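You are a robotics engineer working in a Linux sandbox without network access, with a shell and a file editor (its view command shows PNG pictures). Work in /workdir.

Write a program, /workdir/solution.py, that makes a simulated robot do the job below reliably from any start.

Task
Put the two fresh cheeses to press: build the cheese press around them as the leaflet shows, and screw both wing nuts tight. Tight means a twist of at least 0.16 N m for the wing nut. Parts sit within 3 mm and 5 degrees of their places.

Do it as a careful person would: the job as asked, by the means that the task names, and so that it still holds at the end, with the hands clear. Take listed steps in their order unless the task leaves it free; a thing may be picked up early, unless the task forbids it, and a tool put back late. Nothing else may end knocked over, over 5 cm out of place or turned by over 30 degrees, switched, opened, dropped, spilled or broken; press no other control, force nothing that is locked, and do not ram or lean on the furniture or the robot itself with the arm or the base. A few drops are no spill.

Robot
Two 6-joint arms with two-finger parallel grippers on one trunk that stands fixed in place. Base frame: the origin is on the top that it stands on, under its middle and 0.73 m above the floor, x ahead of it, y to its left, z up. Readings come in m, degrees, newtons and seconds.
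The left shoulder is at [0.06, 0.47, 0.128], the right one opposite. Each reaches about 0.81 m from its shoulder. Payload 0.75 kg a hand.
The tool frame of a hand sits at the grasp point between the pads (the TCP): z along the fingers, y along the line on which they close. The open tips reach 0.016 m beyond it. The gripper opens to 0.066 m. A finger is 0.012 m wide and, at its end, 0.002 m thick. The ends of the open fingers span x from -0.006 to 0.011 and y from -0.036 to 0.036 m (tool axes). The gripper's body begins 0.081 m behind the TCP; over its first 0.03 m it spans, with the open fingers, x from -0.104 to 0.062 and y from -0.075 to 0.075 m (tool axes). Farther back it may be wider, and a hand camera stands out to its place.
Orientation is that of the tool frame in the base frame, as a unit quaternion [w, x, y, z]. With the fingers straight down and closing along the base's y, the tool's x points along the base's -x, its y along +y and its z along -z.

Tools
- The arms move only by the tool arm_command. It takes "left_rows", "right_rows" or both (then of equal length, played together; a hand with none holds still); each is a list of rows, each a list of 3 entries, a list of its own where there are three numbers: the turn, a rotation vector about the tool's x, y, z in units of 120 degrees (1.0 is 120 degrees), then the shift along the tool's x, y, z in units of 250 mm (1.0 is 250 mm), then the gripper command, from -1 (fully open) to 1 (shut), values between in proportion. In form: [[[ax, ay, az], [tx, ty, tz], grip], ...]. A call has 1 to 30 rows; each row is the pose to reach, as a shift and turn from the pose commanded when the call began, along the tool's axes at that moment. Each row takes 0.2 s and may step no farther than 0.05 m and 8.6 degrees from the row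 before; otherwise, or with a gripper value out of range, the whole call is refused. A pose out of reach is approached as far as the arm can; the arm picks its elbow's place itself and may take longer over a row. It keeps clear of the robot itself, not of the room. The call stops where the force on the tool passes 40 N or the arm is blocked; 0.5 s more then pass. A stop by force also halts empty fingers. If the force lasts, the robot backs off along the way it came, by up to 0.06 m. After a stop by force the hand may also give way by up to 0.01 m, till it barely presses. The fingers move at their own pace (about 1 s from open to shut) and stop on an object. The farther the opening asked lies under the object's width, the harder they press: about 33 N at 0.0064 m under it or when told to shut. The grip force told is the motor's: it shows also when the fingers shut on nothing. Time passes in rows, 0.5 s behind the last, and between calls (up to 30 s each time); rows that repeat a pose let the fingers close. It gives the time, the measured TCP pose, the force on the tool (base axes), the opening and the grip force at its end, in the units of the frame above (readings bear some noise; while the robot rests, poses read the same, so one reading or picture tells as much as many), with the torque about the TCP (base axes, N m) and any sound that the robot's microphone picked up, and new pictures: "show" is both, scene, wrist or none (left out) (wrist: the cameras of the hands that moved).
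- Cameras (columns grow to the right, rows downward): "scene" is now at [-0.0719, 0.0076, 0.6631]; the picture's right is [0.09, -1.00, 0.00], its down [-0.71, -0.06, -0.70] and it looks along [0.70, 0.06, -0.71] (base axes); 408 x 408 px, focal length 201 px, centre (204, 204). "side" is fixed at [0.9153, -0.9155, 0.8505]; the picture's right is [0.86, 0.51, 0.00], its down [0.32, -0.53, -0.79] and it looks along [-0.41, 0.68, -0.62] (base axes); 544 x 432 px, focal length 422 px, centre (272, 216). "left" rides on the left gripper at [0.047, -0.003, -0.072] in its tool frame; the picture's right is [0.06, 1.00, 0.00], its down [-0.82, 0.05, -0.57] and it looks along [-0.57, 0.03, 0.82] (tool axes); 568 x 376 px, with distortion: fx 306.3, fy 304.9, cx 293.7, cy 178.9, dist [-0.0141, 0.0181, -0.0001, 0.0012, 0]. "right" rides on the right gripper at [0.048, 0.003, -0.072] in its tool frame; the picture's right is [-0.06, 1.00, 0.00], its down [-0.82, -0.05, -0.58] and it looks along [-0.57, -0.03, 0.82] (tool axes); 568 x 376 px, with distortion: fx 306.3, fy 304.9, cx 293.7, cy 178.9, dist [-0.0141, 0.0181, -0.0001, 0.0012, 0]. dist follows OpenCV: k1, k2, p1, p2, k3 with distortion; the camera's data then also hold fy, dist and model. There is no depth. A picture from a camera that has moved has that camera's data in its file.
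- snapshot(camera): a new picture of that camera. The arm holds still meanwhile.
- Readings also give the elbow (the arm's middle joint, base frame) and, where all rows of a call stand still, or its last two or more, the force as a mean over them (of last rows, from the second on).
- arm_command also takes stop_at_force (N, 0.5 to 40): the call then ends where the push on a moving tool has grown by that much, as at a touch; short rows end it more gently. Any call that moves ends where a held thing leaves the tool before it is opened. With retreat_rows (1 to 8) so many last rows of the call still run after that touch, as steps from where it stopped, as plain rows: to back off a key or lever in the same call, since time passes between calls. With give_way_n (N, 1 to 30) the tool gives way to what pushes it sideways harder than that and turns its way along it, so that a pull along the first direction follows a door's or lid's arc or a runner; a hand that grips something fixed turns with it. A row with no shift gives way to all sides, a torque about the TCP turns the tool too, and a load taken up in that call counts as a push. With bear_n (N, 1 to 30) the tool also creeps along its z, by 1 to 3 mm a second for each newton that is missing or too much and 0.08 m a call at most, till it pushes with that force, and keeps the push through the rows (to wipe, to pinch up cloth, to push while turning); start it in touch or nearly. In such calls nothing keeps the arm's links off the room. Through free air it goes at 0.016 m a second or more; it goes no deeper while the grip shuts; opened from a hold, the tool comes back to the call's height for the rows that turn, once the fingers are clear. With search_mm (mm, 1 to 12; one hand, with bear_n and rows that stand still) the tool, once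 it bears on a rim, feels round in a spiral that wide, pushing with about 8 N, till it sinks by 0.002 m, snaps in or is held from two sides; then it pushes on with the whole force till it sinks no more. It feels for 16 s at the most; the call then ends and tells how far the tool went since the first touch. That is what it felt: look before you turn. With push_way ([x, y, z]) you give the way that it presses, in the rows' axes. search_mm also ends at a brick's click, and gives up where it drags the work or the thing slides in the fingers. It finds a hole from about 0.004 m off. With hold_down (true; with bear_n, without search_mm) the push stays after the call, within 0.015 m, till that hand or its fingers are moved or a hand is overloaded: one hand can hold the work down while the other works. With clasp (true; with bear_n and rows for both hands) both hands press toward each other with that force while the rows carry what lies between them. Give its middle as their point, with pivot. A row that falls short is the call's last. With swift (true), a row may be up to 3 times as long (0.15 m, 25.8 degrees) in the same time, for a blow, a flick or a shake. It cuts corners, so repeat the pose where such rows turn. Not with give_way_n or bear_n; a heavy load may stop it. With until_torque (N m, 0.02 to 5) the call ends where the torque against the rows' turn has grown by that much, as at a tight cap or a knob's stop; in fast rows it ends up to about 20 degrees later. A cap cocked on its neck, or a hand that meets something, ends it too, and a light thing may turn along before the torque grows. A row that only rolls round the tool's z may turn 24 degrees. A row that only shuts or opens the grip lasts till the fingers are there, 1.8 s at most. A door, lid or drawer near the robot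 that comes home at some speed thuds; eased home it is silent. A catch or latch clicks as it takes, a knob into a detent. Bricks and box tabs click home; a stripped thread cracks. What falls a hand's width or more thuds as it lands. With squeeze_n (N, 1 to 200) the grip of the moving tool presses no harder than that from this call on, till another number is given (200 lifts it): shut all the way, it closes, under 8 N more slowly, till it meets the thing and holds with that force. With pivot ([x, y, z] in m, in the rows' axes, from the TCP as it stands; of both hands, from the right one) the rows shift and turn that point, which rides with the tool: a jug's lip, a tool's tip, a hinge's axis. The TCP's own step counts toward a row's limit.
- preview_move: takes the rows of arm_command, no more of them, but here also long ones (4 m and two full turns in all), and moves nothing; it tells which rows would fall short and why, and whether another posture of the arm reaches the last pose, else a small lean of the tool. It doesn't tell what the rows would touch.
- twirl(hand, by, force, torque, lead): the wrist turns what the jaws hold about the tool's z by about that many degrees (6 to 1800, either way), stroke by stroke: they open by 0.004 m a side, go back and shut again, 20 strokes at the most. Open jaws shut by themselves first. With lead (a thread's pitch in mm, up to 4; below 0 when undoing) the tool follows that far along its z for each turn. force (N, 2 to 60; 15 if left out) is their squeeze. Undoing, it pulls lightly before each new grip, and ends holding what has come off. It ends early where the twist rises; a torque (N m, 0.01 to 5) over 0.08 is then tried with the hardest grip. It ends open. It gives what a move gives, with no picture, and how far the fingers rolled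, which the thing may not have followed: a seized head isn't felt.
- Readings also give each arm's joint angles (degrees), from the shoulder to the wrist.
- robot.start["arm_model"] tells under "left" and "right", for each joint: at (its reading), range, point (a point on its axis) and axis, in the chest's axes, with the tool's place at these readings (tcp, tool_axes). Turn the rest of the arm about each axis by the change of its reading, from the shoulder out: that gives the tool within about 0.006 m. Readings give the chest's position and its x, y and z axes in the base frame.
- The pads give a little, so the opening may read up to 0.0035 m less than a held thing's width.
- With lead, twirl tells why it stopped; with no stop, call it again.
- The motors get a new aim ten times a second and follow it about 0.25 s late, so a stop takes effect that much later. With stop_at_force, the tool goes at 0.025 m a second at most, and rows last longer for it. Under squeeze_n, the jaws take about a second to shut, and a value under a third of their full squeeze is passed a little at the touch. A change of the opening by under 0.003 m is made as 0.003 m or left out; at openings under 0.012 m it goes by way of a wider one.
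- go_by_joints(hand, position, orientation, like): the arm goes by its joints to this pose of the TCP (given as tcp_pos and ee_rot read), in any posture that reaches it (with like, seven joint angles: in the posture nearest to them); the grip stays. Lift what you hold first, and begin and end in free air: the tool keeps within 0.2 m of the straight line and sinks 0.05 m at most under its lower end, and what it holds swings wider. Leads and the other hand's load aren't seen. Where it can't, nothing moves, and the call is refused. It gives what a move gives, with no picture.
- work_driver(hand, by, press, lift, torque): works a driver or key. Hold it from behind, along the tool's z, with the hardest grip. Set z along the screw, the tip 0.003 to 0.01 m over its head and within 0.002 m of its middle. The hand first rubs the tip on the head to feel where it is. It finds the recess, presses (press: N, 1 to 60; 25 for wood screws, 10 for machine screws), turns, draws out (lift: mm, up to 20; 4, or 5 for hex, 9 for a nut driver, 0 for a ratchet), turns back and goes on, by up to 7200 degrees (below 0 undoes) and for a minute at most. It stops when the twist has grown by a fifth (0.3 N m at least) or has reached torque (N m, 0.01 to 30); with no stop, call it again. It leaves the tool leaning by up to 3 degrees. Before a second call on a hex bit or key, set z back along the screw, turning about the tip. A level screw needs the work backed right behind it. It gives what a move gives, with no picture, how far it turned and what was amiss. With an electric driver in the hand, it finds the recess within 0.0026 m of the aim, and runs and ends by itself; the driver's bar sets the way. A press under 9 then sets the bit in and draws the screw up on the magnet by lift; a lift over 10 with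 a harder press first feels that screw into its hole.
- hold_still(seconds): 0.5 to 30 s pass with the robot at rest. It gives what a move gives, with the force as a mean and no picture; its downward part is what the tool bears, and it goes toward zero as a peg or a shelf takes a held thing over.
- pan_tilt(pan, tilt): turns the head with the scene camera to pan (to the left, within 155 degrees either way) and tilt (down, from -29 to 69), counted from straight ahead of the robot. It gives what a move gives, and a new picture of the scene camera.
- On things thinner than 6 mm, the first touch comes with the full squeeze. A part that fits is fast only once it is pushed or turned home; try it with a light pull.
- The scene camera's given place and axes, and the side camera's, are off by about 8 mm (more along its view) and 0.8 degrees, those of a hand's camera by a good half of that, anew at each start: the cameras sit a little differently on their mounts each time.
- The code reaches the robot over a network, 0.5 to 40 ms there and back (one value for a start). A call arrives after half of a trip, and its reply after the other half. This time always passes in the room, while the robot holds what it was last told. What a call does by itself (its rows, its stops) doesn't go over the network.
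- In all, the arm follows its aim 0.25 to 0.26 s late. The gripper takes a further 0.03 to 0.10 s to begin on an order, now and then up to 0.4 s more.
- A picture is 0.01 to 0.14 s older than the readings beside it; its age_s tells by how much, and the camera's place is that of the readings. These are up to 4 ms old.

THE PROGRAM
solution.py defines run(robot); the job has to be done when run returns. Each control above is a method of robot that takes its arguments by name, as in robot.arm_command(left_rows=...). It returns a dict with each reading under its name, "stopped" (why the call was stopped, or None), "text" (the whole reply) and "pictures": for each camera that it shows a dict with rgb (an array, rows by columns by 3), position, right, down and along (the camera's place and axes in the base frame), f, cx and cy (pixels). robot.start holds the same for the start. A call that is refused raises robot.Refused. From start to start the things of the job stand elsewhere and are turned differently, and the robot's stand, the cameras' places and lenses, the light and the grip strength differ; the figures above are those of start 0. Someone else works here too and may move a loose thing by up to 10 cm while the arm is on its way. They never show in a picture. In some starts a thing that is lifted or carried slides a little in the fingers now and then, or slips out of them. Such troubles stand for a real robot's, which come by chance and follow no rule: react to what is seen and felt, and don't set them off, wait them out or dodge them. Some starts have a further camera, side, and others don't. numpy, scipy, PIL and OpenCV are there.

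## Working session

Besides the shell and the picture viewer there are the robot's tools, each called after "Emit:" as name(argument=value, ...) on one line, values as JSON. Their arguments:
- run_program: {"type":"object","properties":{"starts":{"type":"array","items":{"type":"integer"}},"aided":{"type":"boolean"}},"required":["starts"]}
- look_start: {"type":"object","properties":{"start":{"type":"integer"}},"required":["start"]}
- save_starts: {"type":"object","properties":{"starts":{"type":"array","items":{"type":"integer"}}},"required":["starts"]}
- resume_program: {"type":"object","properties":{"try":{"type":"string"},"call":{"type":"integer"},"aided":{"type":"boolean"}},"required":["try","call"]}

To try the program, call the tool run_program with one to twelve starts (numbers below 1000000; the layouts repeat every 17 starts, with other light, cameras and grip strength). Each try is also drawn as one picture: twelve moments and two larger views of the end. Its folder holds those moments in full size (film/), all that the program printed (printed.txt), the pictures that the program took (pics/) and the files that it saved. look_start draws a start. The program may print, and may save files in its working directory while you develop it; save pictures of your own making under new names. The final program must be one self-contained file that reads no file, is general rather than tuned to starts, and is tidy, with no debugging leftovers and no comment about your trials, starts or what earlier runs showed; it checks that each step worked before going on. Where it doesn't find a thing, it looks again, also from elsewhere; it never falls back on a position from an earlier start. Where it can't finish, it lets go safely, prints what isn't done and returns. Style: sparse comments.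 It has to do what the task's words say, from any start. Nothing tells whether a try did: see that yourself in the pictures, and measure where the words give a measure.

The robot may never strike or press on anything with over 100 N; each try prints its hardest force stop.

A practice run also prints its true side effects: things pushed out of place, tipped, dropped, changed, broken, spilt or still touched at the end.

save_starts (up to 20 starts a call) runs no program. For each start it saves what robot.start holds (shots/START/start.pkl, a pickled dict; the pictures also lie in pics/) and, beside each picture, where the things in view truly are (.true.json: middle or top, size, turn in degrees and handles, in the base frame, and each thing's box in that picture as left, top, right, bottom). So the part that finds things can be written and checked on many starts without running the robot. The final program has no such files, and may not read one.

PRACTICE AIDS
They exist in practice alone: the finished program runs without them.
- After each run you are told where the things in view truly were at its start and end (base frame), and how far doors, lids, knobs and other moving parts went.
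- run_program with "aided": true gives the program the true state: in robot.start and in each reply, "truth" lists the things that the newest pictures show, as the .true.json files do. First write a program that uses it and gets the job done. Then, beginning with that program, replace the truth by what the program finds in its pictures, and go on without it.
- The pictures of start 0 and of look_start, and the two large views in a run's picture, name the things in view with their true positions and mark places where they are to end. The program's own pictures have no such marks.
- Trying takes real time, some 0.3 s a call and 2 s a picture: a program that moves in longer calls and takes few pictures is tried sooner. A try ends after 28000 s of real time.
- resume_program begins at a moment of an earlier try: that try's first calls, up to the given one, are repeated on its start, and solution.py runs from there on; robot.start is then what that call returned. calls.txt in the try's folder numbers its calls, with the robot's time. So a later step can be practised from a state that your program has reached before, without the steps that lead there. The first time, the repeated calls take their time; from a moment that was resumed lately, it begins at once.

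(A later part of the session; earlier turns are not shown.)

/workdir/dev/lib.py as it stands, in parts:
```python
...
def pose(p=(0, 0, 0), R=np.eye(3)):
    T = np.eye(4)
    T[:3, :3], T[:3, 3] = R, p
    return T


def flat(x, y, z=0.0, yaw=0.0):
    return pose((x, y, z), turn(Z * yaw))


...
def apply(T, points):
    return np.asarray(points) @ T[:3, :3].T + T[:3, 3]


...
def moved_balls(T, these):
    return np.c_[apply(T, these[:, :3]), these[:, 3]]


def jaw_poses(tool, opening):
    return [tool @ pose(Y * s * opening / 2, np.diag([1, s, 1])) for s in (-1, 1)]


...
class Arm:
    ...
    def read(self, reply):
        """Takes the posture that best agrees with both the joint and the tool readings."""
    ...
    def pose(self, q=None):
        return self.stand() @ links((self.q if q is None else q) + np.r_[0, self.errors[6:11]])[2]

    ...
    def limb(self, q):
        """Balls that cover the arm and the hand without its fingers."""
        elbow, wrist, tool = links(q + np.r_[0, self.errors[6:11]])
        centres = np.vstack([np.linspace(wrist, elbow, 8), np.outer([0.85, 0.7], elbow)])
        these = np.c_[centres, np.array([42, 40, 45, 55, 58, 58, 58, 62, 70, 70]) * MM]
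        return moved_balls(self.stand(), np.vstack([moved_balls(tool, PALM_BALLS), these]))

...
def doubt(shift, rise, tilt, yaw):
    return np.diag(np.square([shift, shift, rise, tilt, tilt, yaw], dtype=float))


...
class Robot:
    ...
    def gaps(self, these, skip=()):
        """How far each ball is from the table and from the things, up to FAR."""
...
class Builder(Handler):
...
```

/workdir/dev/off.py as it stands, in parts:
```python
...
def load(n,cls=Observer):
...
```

```bash
cd /workdir/dev; cat src/i_handle.py src/j_press.py
```

```text
# ---------------------------------------------------------------- handling

class Grip:
    """How a part is held: the middle of the contact, its width, how far the tips reach past it and
    how much wider the jaws open (all mm), the squeeze (N) and how the tool may point at it."""

    def __init__(self, point, width, depth, play, squeeze, azimuth=0, leans=range(-130, 131, 10)):
        self.point, self.width = np.array(point) * MM, width * MM
        self.contact = PAD - Z * depth * MM
        self.opening = min((width + play) * MM, FULL_OPENING)
        self.squeeze, self.azimuth, self.leans = squeeze, azimuth, leans

    def tool(self, lean):
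        return pointing(self.point, self.azimuth, lean) @ pose(-self.contact)


GRIPS = {
    PAN: [Grip((0, y, 3), 3, 4, 18, 200, leans=range(-40, 41, 10)) for y in (-43.5, 43.5)],
    HOOP: [Grip((0, 0, 12), 60, 5, 6, 12)],
    CHEESE: [Grip((0, 0, 6), 50.8, 3, 15, 4)],
    FOLLOWER: [Grip((0, 0, 9), 18, 5, 14, 20)],
    BAR: [Grip((0, 0, 1), 30, 4, 20, 40, leans=range(-40, 41, 10))],
    SPRING: [Grip((0, 0, 3), 19.4, 4, 16, 12)],
    COLLAR: [Grip((0, 0, 1.5), 24, 2, 16, 25)],
    NUT: [Grip((0, 0, 5), 40, 4, 14, 25, 90)],
}


def spun(T, step):
    return [T @ flat(0, 0, yaw=yaw) for yaw in range(0, 360, step)]


def likenesses(kind, T):
    """The poses in which a part looks just as it does at T."""
    if not kind.spin:
        T = T @ flat(0, 0, yaw=heading(T[2, :2]))
    return [S @ pose(R=turn(X * flip)) for S in spun(T, kind.spin or 15)
            for flip in (0, 180)[:1 + kind.flips]]


def backed(tool, distance):
    return tool @ pose(-Z * distance)


def strain(q):
    """Grows as a posture nears the joints' limits, and as the arm straightens and so gets shaky."""
    limits = np.maximum(1 - np.minimum(q - JOINT_LOW, JOINT_HIGH - q) / 12, 0)
    return limits @ limits + (max(80 - q[2], 0) / 33) ** 2


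class Handler(Observer):
    """Picks parts up and puts them down."""

    def cheapest(self, arm, tools, opening, target, rise):
        """The cost and the index of the least awkward of some tool poses. The tool must be free to
        leave each of them both backwards and upwards."""
        options, best = [], (np.inf, None)
        for index, tool in enumerate(tools):
            lean = angle(tool[:3, 2], -Z)
            way = [arm.solve(T) for T in (tool, shifted(tool, Z * rise)) if lean < 95]
            if way and all(q is not None for q in way):
                options.append((max(map(strain, way)) + (lean / 50) ** 2, index, way))
        for cost, index, way in sorted(options, key=lambda option: option[0]):
            if cost + 0.5 < best[0]:
                try:
                    way += [arm.reach(backed(tools[index], back)) for back in (0.02, 0.045, 0.07)]
                except Trouble:
                    continue
                room = self.room(arm, way, opening, target).clip(max=0.02) / MM
                if room.min() > 0.3:
                    best = min(best, (cost + (2 / (room + 1)).sum(), index))
        return best

    def holds(self, thing, poses, rise=0.015, keys=None):
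        """For each arm, grip and lean, the cost and the tool pose that best hold a part in one of
        these poses."""
        found = {}
        for arm, grip, lean in keys or [(arm, grip, lean) for arm in self.arms
                                        for grip in GRIPS[thing.kind] for lean in grip.leans]:
            G = grip.tool(lean)
            tools = [T @ G for T in poses]
            if thing.kind is NUT:
                tools = [turned(T, turn_onto(T[:3, 1], T[:3, 1] * [1, 1, 0]), apply(T, grip.contact))
                         for T in tools]
            cost, index = self.cheapest(arm, tools, grip.opening, thing, rise)
            if cost < np.inf:
                found[arm, grip, lean] = cost, tools[index]
        return found

    def approach(self, arm, thing, grip, G):
        self.set_jaws([arm], grip.opening)
        self.look(arm, self.travel(arm, arm.reach(backed(thing.pose() @ G, 0.07)), show="wrist"))
        self.look(arm, self.slide(arm, backed(thing.pose() @ G, 0.03), show="wrist"))
        self.slide(arm, thing.pose() @ G)
        self.settle(arm, thing.pose() @ G, 1.2, 1)

    def pick(self, arm, thing, grip, G):
        self.approach(arm, thing, grip, G)
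        self.set_jaws([arm], 0, grip.squeeze)
        local = inv(arm.pose()) @ thing.pose()
        contact = apply(local @ G, grip.contact)
        local = shifted(turned(local, turn_onto((local @ G)[:3, 1], Y), contact), -Y * contact[1])
        self.put(thing, arm, arm.pose() @ local, np.diag(np.square([1.5, 0.5, 1.5, 4, 4, 4])))
        self.slide(arm, shifted(arm.pose(), Z * 0.015), CREEP, free=False)
        fit = self.look(arm, self.slide(arm, shifted(arm.pose(), Z * 0.03), show="wrist"))[thing]
        print("   picked", thing.kind.name, f"w {arm.width / MM:.1f} m {fit.merit:.2f}", step_to(local, thing.local))

    def release(self, arm, thing, grip, parent, T):
        self.set_jaws([arm], grip.opening)
        self.put(thing, parent, T, doubt(2, 2, 2, 2))
        for back in (0.03, 0.04):
            fit = self.look(arm, self.slide(arm, backed(arm.pose(), back), show="wrist")).get(thing)
            print("   released", fit and f"{fit.merit:.2f} {fit.taken}", step_to(T, thing.pose()))

    def insert(self, arm, thing, grip, seat):
        goals = seat.goals()
        cost, index = self.cheapest(arm, [T @ inv(thing.local) for T in goals], grip.opening, thing,
                                    seat.entry - seat.drop + 5 * MM)
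        if index is None:
            raise Trouble(f"the {thing.kind.name} cannot be put in as it is held")
        variant = inv(seat.pose()) @ shifted(goals[index], -Z * seat.drop)

        def tool(height):
            return shifted(seat.pose() @ variant, Z * height) @ inv(thing.local)

        def miss():
            return step_to(seat.pose() @ variant, thing.pose())
        reply = self.travel(arm, arm.reach(tool(seat.entry + 0.025)), show="wrist")
        self.belief.loosen(thing, doubt(1, 1, 2, 2))
        self.look(arm, reply)
        inside = max(seat.entry - 3 * MM, min(seat.entry / 2, 1.6 * MM))
        for attempt in range(12):
            fits = self.look(arm, self.slide(arm, tool(seat.entry + 6 * MM), show="wrist"))
            self.settle(arm, tool(seat.entry + 3.5 * MM), seat.play / 2, 2)
            print("   hover", (miss() - np.r_[0, 0, seat.entry / MM, 0, 0, 0]).round(1), {t.kind.name[:4]: round(float(f.merit), 2) for t, f in fits.items() if t in (thing, seat.parent)}, arm.q[2].round())
            for push in (0, 2 * MM):
                self.slide(arm, tool(inside - 2 * MM - push), 2, free=False)
                if seat.misfit(thing)[1] < inside - 0.5 * MM:
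                    break
            before = miss()
            self.belief.loosen(thing, doubt(1, 1, 2, 1))
            self.belief.loosen(seat.parent.chain()[-1], doubt(0.7, 0.1, 0.1, 0.4))
            self.look(arm)
            aside, height = seat.misfit(thing)
            print("     probe", push, (before[:3] - [0, 0, seat.entry / MM]).round(1), "seen", (miss() - np.r_[0, 0, seat.entry / MM, 0, 0, 0]).round(1), "%.1f %.1f" % (aside / MM, (height - inside) / MM))
            if height < inside and aside < seat.play * MM + 1.2 * MM:
                break
        else:
            raise Trouble(f"the {thing.kind.name} does not go in")
        if inside - seat.drop > 3 * MM:
            self.slide(arm, tool(seat.drop), CREEP, free=False)
            print("   down ", miss())
        self.release(arm, thing, grip, seat.parent, seat.pose() @ variant)

    def spots(self, thing):
        """A few bare places on the table, near each arm and between them."""
        grid = np.array(list(product(np.arange(0.26, 0.62, 0.02), np.arange(-0.56, 0.57, 0.02), [0.008])))
        gap = np.min([t.kind.distance(apply(inv(t.pose()), grid)) for t in self.things], axis=0)
        grid, gap = grid[gap > thing.kind.radius + 0.012], gap[gap > thing.kind.radius + 0.012]
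        wishes = [(0.36, -0.56), (0.3, -0.3), (0.55, -0.15), (0.52, 0), (0.55, 0.15), (0.3, 0.3), (0.36, 0.56)]
        return [grid[np.argmin(np.linalg.norm(grid[:, :2] - wish, axis=1) - 2 * gap.clip(max=0.07))]
                for wish in wishes]

    def plan(self, thing, seat):
        """How to pick a part up, and where to set it down first if it cannot go straight to its seat."""
        def link(these, those):
            return min([(these[key][0] + those[key][0], key) for key in these if key in those],
                       key=lambda option: option[0], default=(np.inf, None))
        kind = thing.kind
        here = self.holds(thing, likenesses(kind, thing.pose()))
        there = self.holds(thing, seat.goals(), seat.entry - seat.drop + 5 * MM)
        (best, key), stage = link(here, there), None
        print("   direct", best, key and (key[0].side, key[2]), len(here), len(there))
        if best > 9 and here and there:
            rests = [flat(0, 0, yaw=yaw) for yaw in range(0, kind.spin or 1, 30)]
            if angle(thing.pose()[:3, 2], Z) > 60:
                rests += [flat(0, 0, yaw=yaw) @ pose(R=turn(X * 90)) for yaw in range(0, 360, 45)]
            for spot, rest in product(self.spots(thing), rests):
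                T = shifted(rest, spot * [1, 1, 0] - Z * apply(rest, kind.corners)[:, 2].min())
                first = link(here, self.holds(thing, likenesses(kind, T), keys=here))
                if first[0] + 5 < best:
                    cost = first[0] + link(self.holds(thing, likenesses(kind, T), keys=there), there)[0] + 3
                    if cost < best:
                        best, key, stage = cost, first[1], T
            print("   staged", best, key and (key[0].side, key[2]), stage is not None and stage[:3, 3])
        if key is None:
            raise Trouble(f"no hand can get at the {kind.name}")
        return key[0], key[1], inv(thing.pose()) @ here[key][1], stage

    def set_down(self, arm, thing, grip, T):
        goals = likenesses(thing.kind, T)
        index = self.cheapest(arm, [T @ inv(thing.local) for T in goals], grip.opening, thing, 0.015)[1]
        if index is None:
            raise Trouble(f"the {thing.kind.name} cannot be set down as it is held")
        T = goals[index]
        self.look(arm, self.travel(arm, arm.reach(shifted(T, Z * 0.03) @ inv(thing.local)), show="wrist"))
        self.slide(arm, shifted(T, Z * 4 * MM) @ inv(thing.local))
        self.slide(arm, T @ inv(thing.local), 2, free=False)
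        self.release(arm, thing, grip, None, T)

    def install(self, thing, seat):
        for _ in range(4):
            arm, grip, G, stage = self.plan(thing, seat)
            self.park(self.other(arm))
            self.pick(arm, thing, grip, G)
            if stage is None:
                return self.insert(arm, thing, grip, seat)
            self.set_down(arm, thing, grip, stage)


# ---------------------------------------------------------------- the press

class Seat:
    """Where a part belongs on its parent, how high above that it enters its guide, how high above it
    is let go, and its play (all mm)."""

    def __init__(self, kind, parent, x, z, entry, drop, play):
        self.kind, self.parent, self.local = kind, parent, flat(x * MM, 0, z * MM)
        self.entry, self.drop, self.play = entry * MM, drop * MM, play

    def pose(self):
        T = self.parent.pose() @ self.local
        return flat(*T[:3, 3], heading(T[:3, 0]))

    def misfit(self, thing):
        """How far the part is beside this seat, and how far the highest bit of its foot is above it."""
        T, goal = thing.pose(), self.pose()
        aside = norm((T - goal)[:2, 3])
        if self.kind.radius > 0.05:
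            aside += abs(np.radians(wrap(heading(T[:3, 0]) - heading(goal[:3, 0]), 180))) * self.kind.half[0] / 2
        foot = self.kind.half[:2] if self.kind is not NUT else np.full(2, 4 * MM)
        return aside, (T - goal)[2, 3] + norm(T[2, :2] * foot)

    def goals(self):
        T = shifted(self.pose(), Z * self.drop)
        return spun(T, 15) if self.kind is NUT else likenesses(self.kind, T)


ROD_GRIPS = [Grip((x, 0, 132), 7.8, 14, 32, 25) for x in (-ROD_X, ROD_X)]


class Builder(Handler):
    def all_of(self, kind):
        return [thing for thing in self.things if thing.kind is kind]

    def base_places(self, base):
        """Places for the base from which each arm can work on one rod from above, the best first."""
        around = np.vstack([apply(t.pose(), t.kind.balls[:, :3]) for t in self.things if t is not base])
        around, options = around[around[:, 2] < 0.04], []
        for x, y, yaw in product(np.arange(0.33, 0.48, 0.01), np.arange(-0.1, 0.11, 0.01), range(60, 121, 5)):
            T = flat(x, y, 0, yaw)
            far = max(norm((apply(T, X * side * ROD_X * MM) - arm.shoulder)[:2])
                      for side, arm in zip((1, -1), self.arms))
            gap = (np.abs(apply(inv(T), around)[:, :2]) - BASE.half[:2]).max(1).min()
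            if far < 0.546 and gap > 0.008:
                cost = (0.02 / gap) ** 2 + (y / 0.06) ** 2 + ((yaw - 90) / 25) ** 2 + 0.02 / (0.555 - far)
                options.append((cost, min(likenesses(BASE, T), key=lambda S: angle(S[:3, 0], base.pose()[:3, 0]))))
        return [T for _, T in sorted(options, key=lambda option: option[0])]

    def rod_hold(self, arm, base, way):
        """The best grip on the rod that ends nearer to this arm."""
        grip = min(ROD_GRIPS, key=lambda g: norm(apply(way[-1], g.point) - arm.shoulder))
        shifts = [apply(T, grip.point) - apply(way[0], grip.point) for T in way]
        options = []
        for azimuth, lean in product(range(0, 360, 15), range(0, 80, 10)):
            tool = pointing(apply(way[0], grip.point), azimuth, lean) @ pose(-grip.contact)
            path = [arm.solve(shifted(tool, shift)) for shift in shifts]
            if all(q is not None for q in path):
                cost = max(map(strain, path))
                for base.local, shift in ((way[-1], shifts[-1]), (way[0], shifts[0])):
                    cost += self.cheapest(arm, [shifted(tool, shift)], grip.opening, base, 0)[0]
                options.append((cost, tool))
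        cost, tool = min(options, key=lambda option: option[0], default=(np.inf, None))
        if cost == np.inf:
            raise Trouble("a rod of the base is out of reach")
        print("   rod", arm.side, cost, angle(tool[:3, 2], -Z))
        return grip, inv(way[0]) @ tool

    def carry(self, base, goal, lift):
        def way():
            T = base.pose()
            return [T] + between(T, shifted(T, Z * lift)) + between(shifted(T, Z * lift), shifted(goal, Z * lift))
        plans = {arm: self.rod_hold(arm, base, way() + [goal]) for arm in self.arms}
        for arm, (grip, G) in plans.items():
            self.approach(arm, base, grip, G)
        self.set_jaws(self.arms, 0, ROD_GRIPS[0].squeeze)
        print("   widths", [arm.width for arm in self.arms])
        for poses, pace in ((way() + [shifted(goal, Z * 0.012)], SLOW), ([shifted(goal, -Z * 0.002)], CREEP)):
            self.follow({arm: [arm.reach(pose(apply(T, grip.point), (base.pose() @ G)[:3, :3]) @ pose(-grip.contact))
                               for T in poses] for arm, (grip, G) in plans.items()}, pace, free=False)
        rods = [apply(arm.pose(), grip.contact) for arm, (grip, _) in plans.items()]
        print("   rods", [(p - apply(goal, grip.point)) / MM for p, (grip, G) in zip(rods, plans.values())])
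        self.set_jaws(self.arms, ROD_GRIPS[0].opening)
        self.put(base, None, goal, doubt(4, 0.2, 0.1, 2))
        for arm in self.arms:
            self.look(arm, self.slide(arm, backed(arm.pose(), 0.07), show="wrist"))
        print("   base", step_to(goal, base.pose()))

    def fill(self, seat):
        loose = [t for t in self.all_of(seat.kind) if t.parent is None]
        thing = min(loose, key=lambda t: norm(t.pose()[:3, 3] - seat.pose()[:3, 3]))
        print(seat.kind.name, len(self.controls.log) - 1)
        self.install(thing, seat)
        return thing

    def build(self):
        base = self.all_of(BASE)[0]
        goal = self.base_places(base)[0]
        print("goal", goal[:2, 3], heading(goal[:3, 0]))
        self.carry(base, goal, 0.04)
        pan = self.fill(Seat(PAN, base, 0, 27, 4, 0, 1))
        right = -np.sign(pan.pose()[1, 0])
        hoops = [self.fill(Seat(HOOP, pan, x * right, 17, 4, 0, 1.6)) for x in (DISC_X, -DISC_X)]
        for hoop in hoops:
            self.fill(Seat(CHEESE, hoop, 0, -5 * np.sign(hoop.pose()[2, 2]), 44, 31, 1.4))
        for hoop in hoops:
            self.fill(Seat(FOLLOWER, hoop, 0, 28 * np.sign(hoop.pose()[2, 2]), 14, 0, 1.2))
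        self.fill(Seat(BAR, base, 0, 99, 70.5, 0, 0.7))
        left = np.sign(base.pose()[1, 0])
        for kind, z, entry, play in ((SPRING, 123, 52.5, 1.6), (COLLAR, 143, 22.5, 0.8), (NUT, 169, 2.5, 0.8)):
            for x in (ROD_X, -ROD_X):
                self.fill(Seat(kind, base, x * left, z, entry, 0, play))
```

```bash
cd /workdir/dev; cat build.sh aid.py off.py dv.py rec.py mont.py t24.py; cat ../solution.py
```

```text
cd /workdir/dev; cat src/*.py > lib.py
from dv import *
from rec import Rec
import os
KK={k.name:k for k in KN.values()}
def begin(robot,cls):
    """start from the cached calibration of this start (102..118)"""
    n=int(os.getcwd().split('start')[-1]); R=Rec(robot); o=cls(R)
    D=pickle.load(open(f'/workdir/dev/cal/{n}.pkl','rb'))
    for a,e in zip(o.arms,D['errors']): a.errors=e; o.belief.reset(a,np.diag((ARM_DOUBT/8)**2))
    for k,T in D['things']: o.add(KK[k],T,doubt(.7,.4,.1 if angle(T[:3,2],Z)<1 else 3,.5 if KK[k].radius>.05 else 3))
    tr=min(of(o,TRAY),key=lambda t:t.pose()[1,3]); o.add(PEGS,tr.pose(),doubt(1,.1,.1,.5))
    o.add(LEAFLET,pose(*D['leaflet']),doubt(2,.1,.1,1))
    for a in o.arms: o.jump(a,a.q-[0,8,0,0,0,0])
    for a in o.arms: o.park(a)
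    return R,o
def of(o,k): return [t for t in o.things if t.kind is k]
from dv import *
np.set_printoptions(suppress=True,linewidth=200,precision=2)
def load(n,cls=Observer):
    log=pickle.load(open(glob.glob(f'/workdir/runs/01[456]_start{n}/log.pkl')[0],'rb'))['log']
    class C: start=log[0]['r']
    o=cls(C); views=[]
    for l in log[1:]:
        for a in o.arms:
            if a.side in l['r']['pictures'] and len(views)<14: a.read(l['r']); views.append(View(l['r']['pictures'][a.side],a))
    th={}
    for l in log[:22]:
        for t in l['r'].get('truth') or []: th[(t['name'],round(t['centre'][0],2),round(t['centre'][1],2))]=t
    return o,views,list(th.values())
KK={k.name:k for k in KN.values()}
def loadcal(n,cls=Observer):
    o,views,TT=load(n,cls); D=pickle.load(open(f'/workdir/dev/cal/{n}.pkl','rb'))
    for a,e in zip(o.arms,D['errors']): a.errors=e
    for k,T in D['things']: o.add(KK[k],T,doubt(.5,.5,.5,.5))
    return o,views,TT
def ortho(views,T,w,h,res=.001,scen=()):
    g=np.mgrid[-w/2:w/2:res,-h/2:h/2:res]; P=apply(T,np.c_[g.reshape(2,-1).T,np.zeros(g[0].size)]); acc=[]
    for v in views:
        ok=v.sees(P,scen); c=sample(v.image,v.pixels(P).reshape(g[0].shape+(2,))).reshape(-1,3); c[~ok]=np.nan; acc.append(c)
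    return np.nan_to_num(np.nanmedian(acc,0)).reshape(g[0].shape+(3,)).astype(np.uint8)
from lib import *
import pickle,json,glob,rec,time
from mont import mont
KN={'cheese press base':BASE,'whey pan':PAN,'press bar':BAR,'cheese hoop':HOOP,'fresh cheese':CHEESE,'cheese follower':FOLLOWER,'press spring':SPRING,'spring collar':COLLAR,'wing nut':NUT,'cheese hoop board':TRAY,'press bar board':TRAY}
def tpose(t):
    c=list(t['centre']); k=KN[t['name']]
    if k is BASE: c[2]=0
    if k is TRAY: c[2]=.005
    return flat(*c,t['yaw'])
def truths(log):
    th={}
    for l in log:
        for t in l['r'].get('truth') or []:
            if t['name'] in KN: th[(t['name'],round(t['centre'][0],2),round(t['centre'][1],2))]=t
    return list(th.values())
def draw(view,items,S=2,scenery=None):
    im=cv2.resize(view.rgb,None,fx=S,fy=S,interpolation=cv2.INTER_CUBIC)
    for i,(k,T) in enumerate(items):
        t=Trace(view,k,T,[o for j,o in enumerate(items) if j!=i] if scenery is None else scenery)
        for p,r in zip(t.pixels,t.rim): cv2.circle(im,tuple(np.round((p+.5)*S-.5).astype(int)),0 if S<2 else 1,(255,0,255) if r else (0,0,255),-1)
    return im
import pickle,numpy as np
np.set_printoptions(suppress=True,linewidth=200,precision=2)
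class Rec:
    """logging wrapper round the robot"""
    def __init__(s,robot):
        s.robot=robot; s.start=robot.start; s.Refused=robot.Refused; s.log=[dict(kind='start',kw={},r=robot.start)]; s.tag=''
    def __getattr__(s,name):
        def call(**kw):
            r=getattr(s.robot,name)(**kw); s.log.append(dict(kind=name,kw=kw,r=r,tag=s.tag))
            extra=[l for l in r['text'].split('\n') if not l.startswith(('time','left_','right_','chest','head pan')) and 'joints allow' not in l and l!='taken']
            if extra or r['stopped']: print('   !',len(s.log)-1,r['stopped'],[e for e in extra if not r['stopped'] or r['stopped'] not in e])
            return r
        return call
    def save(s,**k): pickle.dump(dict(log=s.log,**k),open('log.pkl','wb'))
import cv2,sys,numpy as np
def mont(ims,cols,out,scale=1,rot=False,labels=None):
    L=[]
    for i,f in enumerate(ims):
        im=cv2.imread(f) if isinstance(f,str) else np.ascontiguousarray(f[...,::-1])
        if rot: im=cv2.rotate(im,cv2.ROTATE_180)
        if scale!=1: im=cv2.resize(im,None,fx=scale,fy=scale,interpolation=cv2.INTER_CUBIC if scale>1 else cv2.INTER_AREA)
        lab=labels[i] if labels else (f.split('/')[-1][:-4] if isinstance(f,str) else str(i))
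        cv2.putText(im,str(lab),(3,14),0,.5,(0,255,255),1); L.append(im)
    H=max(i.shape[0] for i in L);W=max(i.shape[1] for i in L)
    L=[np.pad(i,((0,H-i.shape[0]),(0,W-i.shape[1]),(0,0))) for i in L]
    while len(L)%cols: L.append(np.zeros_like(L[0]))
    cv2.imwrite(out,np.vstack([np.hstack(L[i:i+cols]) for i in range(0,len(L),cols)]))
if __name__=='__main__':
    mont(sys.argv[4:],int(sys.argv[1]),'/workdir/dev/m.png',float(sys.argv[2]),sys.argv[3]=='r')
from off import *
import sys
from multiprocessing import Pool
def one(n):
    o,views,TT=load(n); t0=time.time(); rng=np.random.default_rng(n)
    up=[t for t in TT if t['tilt']==0 and t['name'] in KN]
    for t in up: o.add(KN[t['name']],nudged(tpose(t),rng.normal(size=6)*[3,3,0,0,0,1.5]),doubt(5,.3,.1,3))
    M=[]
    for slack in (4,1.5,.12):
        M=[[x.merit*x.taken for x in o.study(v,slack).values()] for v in views]
    E=np.array([step_to(tpose(t),th.pose()) for t,th in zip(up,o.things)])
    late=[]
    for t in TT:
        if t['tilt'] and t['name'] in KN:
            k=KN[t['name']]; best=None
            for az in range(0,360,30):
                T=pose(t['centre'],turn(turn(Z*az)@X*t['tilt'])@turn(Z*t['yaw']))
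                if k is NUT and t['tilt']>60: T=pose(t['centre'],turn(Z*az)@turn(X*90))
                T=shifted(T,np.r_[E[:,:2].mean(0),0]*MM)
                f=Fit(views,k,T,doubt(1,1,8,8),o.scenery())
                if best is None or f.merit>best.merit: best=f
            late.append(f'{k.name[:4]}{best.merit:.2f}/{t["tilt"]:.0f}/{angle(best.pose[:3,2],Z):.0f}'); o.add(k,best.pose,doubt(1.5,1.5,3,3))
    pickle.dump(dict(errors=[a.errors for a in o.arms],things=[(t.kind.name,t.pose()) for t in o.things]),open(f'cal/{n}.pkl','wb'))
    return f'{n} {time.time()-t0:.0f}s L{np.mean(sum(M[:7],[])):.2f} R{np.mean(sum(M[7:],[])):.2f} spread {E[:,:3].std(0)} '+' '.join(late)
if __name__=='__main__':
    import os; os.makedirs('cal',exist_ok=True)
    with Pool(2) as p:
        for r in p.imap(one,range(102,119)): print(r,flush=True)
import sys; sys.path.insert(0,'/workdir/dev')
from aid import *
def run(robot):
    R,o=begin(robot,Builder)
    try:
        o.build()
        for a in o.arms: o.park(a)
    except Trouble as t:
        print('TROUBLE',t)
    finally:
        R.save()
```

```bash
cd /workdir; ls runs | tail -8; cat runs/026_start106/printed.txt | head -80; ls runs/026_start106 runs/026_start106/film
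```

```text
019_start106
020_start106
021_start106
022_start106
023_start106
024_start106
025_start106
026_start106
goal [ 0.38 -0.03] 95.0
   rod left 1.4183209897988553 20.00000000031485
   rod right 1.2893671479264872 20.00000000031485
   widths [0.0076, 0.0076]
   rods [array([-0.91, -0.81,  0.41]), array([ 1.47, -1.84,  0.14])]
   base [ 1.69 -2.24  0.17 -0.02 -0.1   0.68]
whey pan 20
   direct 1.6233810564516173 ('right', 10) 15 15
   picked whey pan w 2.3 m 0.74 [-1.34 -0.27  0.54  0.68 -0.19 -0.21]
   hover [0.1 0.2 5.6 0.1 0.  0.1] {'pres': 0.0, 'whey': 0.72} 79.0
     probe 0.002 [-0.4  2.3 -4.5] seen [ 1.1  1.5 -4.6  0.7 -0.9 -0. ] 1.8 -1.0
   released 0.63 True [-1.95 -0.39  1.99 -2.51  0.41 -1.99]
   released 0.66 True [-1.75 -0.4   2.29 -2.72  0.46 -1.94]
hoop 39
   direct 3.5049079501057956 ('left', 50) 13 16
   picked hoop w 59.7 m 0.75 [ 0.24 -0.03  0.67  0.08 -0.16 -0.09]
   hover [-0.8 -0.6  3.7 -0.1  0.5  0.2] {'whey': 0.5, 'hoop': 0.8} 82.0
     probe 0.002 [ 0.1 -1.8 -2.4] seen [ 0.8 -2.1 -2.  -0.4 -0.2  0.2] 2.2 0.6
   hover [ 0.1  0.1  4.2 -0.3 -0.3 -0.1] {'whey': 0.53, 'hoop': 0.81} 83.0
     probe 0.002 [ 0.2 -1.2 -2.3] seen [ 0.2 -1.4 -1.9 -0.6 -1.1 -0.1] 1.4 1.1
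   hover [ 0.9 -0.4  5.  -0.5 -0.1  0.1] {'whey': 0.5, 'hoop': 0.82} 82.0
     probe 0 [ 0.7  1.1 -3.5] seen [ 1.1  0.6 -3.2 -0.9 -1.2  0.3] 1.2 -0.1
   released 0.80 True [ 3.09  0.73 -1.42  0.03 -0.15  0.03]
   released 0.87 True [ 2.9   0.61 -1.17 -0.07 -0.3  -0.21]
hoop 67
   direct 3.404171539827912 ('left', 40) 16 9
   picked hoop w 59.7 m 0.77 [ 0.35  0.28  0.25 -0.39 -2.31  0.33]
   hover [-0.4  0.1  2.1  0.   0.1 -0.1] {'whey': 0.36, 'hoop': 0.77} 79.0
     probe 0.002 [ 1.5 -3.   1.5] seen [ 1.8 -2.8  1.5 -0.3 -0.5  0.3] 3.4 4.2
   hover [-0.9 -0.4  3.   0.   0.  -0. ] {'whey': 0.31, 'hoop': 0.77} 80.0
     probe 0.002 [ 2.  -3.   0.4] seen [ 1.8 -2.9  1.   0.5 -0.5  0.1] 3.4 3.7
   hover [-0.5  0.2  3.8 -0.2  0.   0.3] {'whey': 0.26, 'hoop': 0.78} 82.0
     probe 0.002 [ 2.  -3.3  0.6] seen [ 1.9 -3.2  1.   0.1 -0.6 -0.2] 3.8 3.7
   hover [ 0.6 -0.7  4.  -0.1 -0.2 -0.2] {'whey': 0.29, 'hoop': 0.78} 83.0
     probe 0.002 [ 1.7 -1.7  0.6] seen [ 1.1 -1.7  1.   0.1 -0.6 -0. ] 2.0 3.7
   hover [-1.1 -0.1  3.7  0.1  0.2  0. ] {'whey': 0.33, 'hoop': 0.79} 83.0
     probe 0.002 [ 1.8 -2.9  1.2] seen [ 1.3 -3.2  1.4 -0.4 -0.5 -0.2] 3.4 4.1
   hover [-1.2 -1.   3.9 -0.2  0.2 -0. ] {'whey': 0.32, 'hoop': 0.78} 84.0
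     probe 0.002 [ 1.9 -2.9  1. ] seen [ 1.6 -2.9  1.3 -0.3 -0.4 -0.7] 3.3 3.9
   hover [-1.5 -0.1  3.3  0.3  0.3 -0.3] {'whey': 0.33, 'hoop': 0.74} 85.0
     probe 0.002 [ 2.2 -2.6  1. ] seen [ 1.7 -3.1  1.3 -0.1 -0.5 -0.2] 3.5 3.9
   hover [-1.  -0.9  4.  -0.1  0.  -0.1] {'whey': 0.28, 'hoop': 0.74} 86.0
     probe 0.002 [ 1.9 -3.   1. ] seen [ 1.7 -3.5  1.3 -0.4 -0.4 -0.1] 3.8 4.0
   hover [-0.2 -1.1  3.6 -0.  -0.  -0.2] {'whey': 0.26, 'hoop': 0.73} 86.0
     probe 0.002 [ 2.3 -3.1  0.6] seen [ 5.1 -4.1  0.8  0.  -0.5 -2.3] 6.5 3.4
   hover [-0.1 -0.4  3.3  0.1  0.  -0.1] {'whey': 0.61, 'hoop': 0.72} 87.0
     probe 0.002 [ 1.2 -1.6  0.4] seen [-0.2 -1.9  0.6 -0.5 -1.6  1.1] 1.9 3.9
   hover [-0.8 -1.2  4.2 -0.4  0.1  0.1] {'whey': 0.4, 'hoop': 0.75} 87.0
     probe 0.002 [ 1.1 -2.2  0.5] seen [ 0.2 -3.8  0.7 -0.1 -0.4 -0. ] 3.9 3.3
   hover [-0.4 -0.7  3.6 -0.1 -0.1 -0.1] {'whey': 0.4, 'hoop': 0.71} 88.0
     probe 0.002 [ 1.6 -2.3  0.7] seen [ 1.4 -3.1  1.1 -0.5 -0.6 -1.3] 3.4 3.9
TROUBLE the hoop does not go in
runs/026_start106:
calls.txt
film
film.png
log.pkl
pics
printed.txt
solution.py

runs/026_start106/film:
00_0s.png
01_18s.png
02_41s.png
03_59s.png
04_80s.png
05_104s.png
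06_132s.png
07_159s.png
08_189s.png
09_224s.png
10_278s.png
11_323s.png
```

View /workdir/start0/pics/000_scene.png

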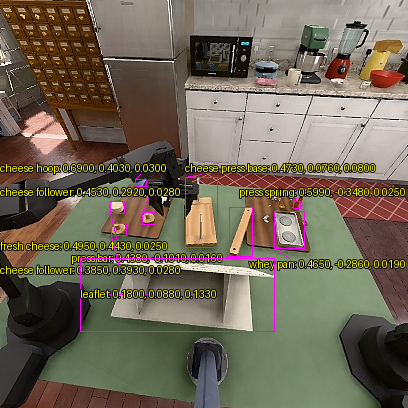

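View /workdir/runs/026_start106/film.png

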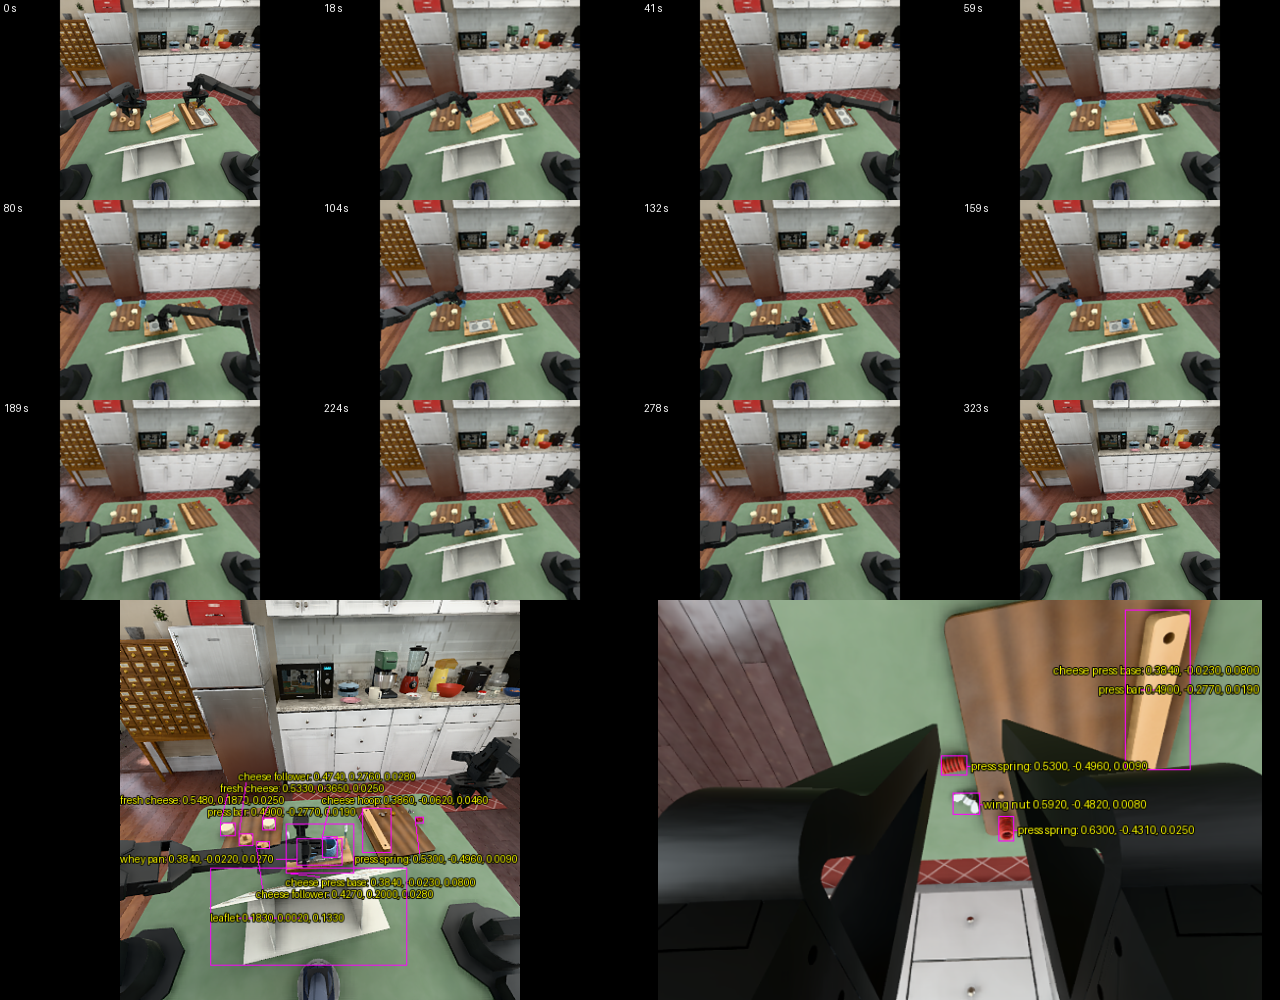

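```bash
cd /workdir/dev; export OMP_NUM_THREADS=1 OPENBLAS_NUM_THREADS=1; cat > t35.py <<'E'
from off import *
log=pickle.load(open('/workdir/runs/026_start106/log.pkl','rb'))['log']
class C: start=log[0]['r']
o=Builder(C); D=pickle.load(open('cal/106.pkl','rb'))
for a,e in zip(o.arms,D['errors']): a.errors=e
b=o.add(BASE,flat(.384,-.023,0,94),doubt(1,1,1,1))
a=o.left
for i in (len(log)-2,len(log)-1):
    a.read(log[i]['r']); T=a.pose(); print(a.q, inv(b.pose())@T)
    L=a.limb(a.q); g=o.gaps(L); k=g.argsort()[:4]; print(k,g[k]/MM, L[k,3]/MM)
    F=np.vstack([moved_balls(T@J,FINGER_BALLS) for J in jaw_poses(np.eye(4),.06)]); print(o.gaps(F).min()/MM)
    rod=apply(inv(T)@b.pose(),np.array([[102,0,z] for z in (100,120,140,160.5)])*MM); print(rod/MM)
print([ (i,list(l['r']['pictures'])) for i,l in enumerate(log)][-6:])
E
python3 t35.py; ls ../runs/026_start106/pics | tail -3; cd ..; python3 -c "
import cv2
a=cv2.imread('runs/026_start106/film/11_323s.png'); print(a.shape)
cv2.imwrite('dev/m.png',cv2.resize(a[170:290,130:290],None,fx=6,fy=6,interpolation=cv2.INTER_CUBIC))"
```

```text
[-65.98  29.47  88.66  47.52  43.8  -96.11] [[ 0.09  0.97 -0.21  0.04]
 [ 0.75 -0.2  -0.63  0.01]
 [-0.65 -0.1  -0.75  0.07]
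 [ 0.    0.    0.    1.  ]]
[ 6  5 16 15] [24.52 26.15 27.99 28.76] [17. 17. 26. 26.]
6.791272735967139
[[-18.32  62.37 -32.9 ]
 [-31.34  60.32 -47.93]
 [-44.37  58.26 -62.97]
 [-57.72  56.14 -78.38]]
[-65.98  29.47  88.65  47.46  43.8  -96.09] [[ 0.09  0.97 -0.21  0.04]
 [ 0.75 -0.2  -0.63  0.01]
 [-0.65 -0.1  -0.75  0.07]
 [ 0.    0.    0.    1.  ]]
[ 6  5 16 15] [24.52 26.14 27.98 28.7 ] [17. 17. 26. 26.]
6.790672860641774
[[-18.35  62.36 -32.9 ]
 [-31.37  60.29 -47.94]
 [-44.38  58.22 -62.99]
 [-57.72  56.1  -78.41]]
[(162, []), (163, []), (164, []), (165, []), (166, []), (167, ['left'])]
193_left.png
202_left.json
202_left.png
(400, 640, 3)
```

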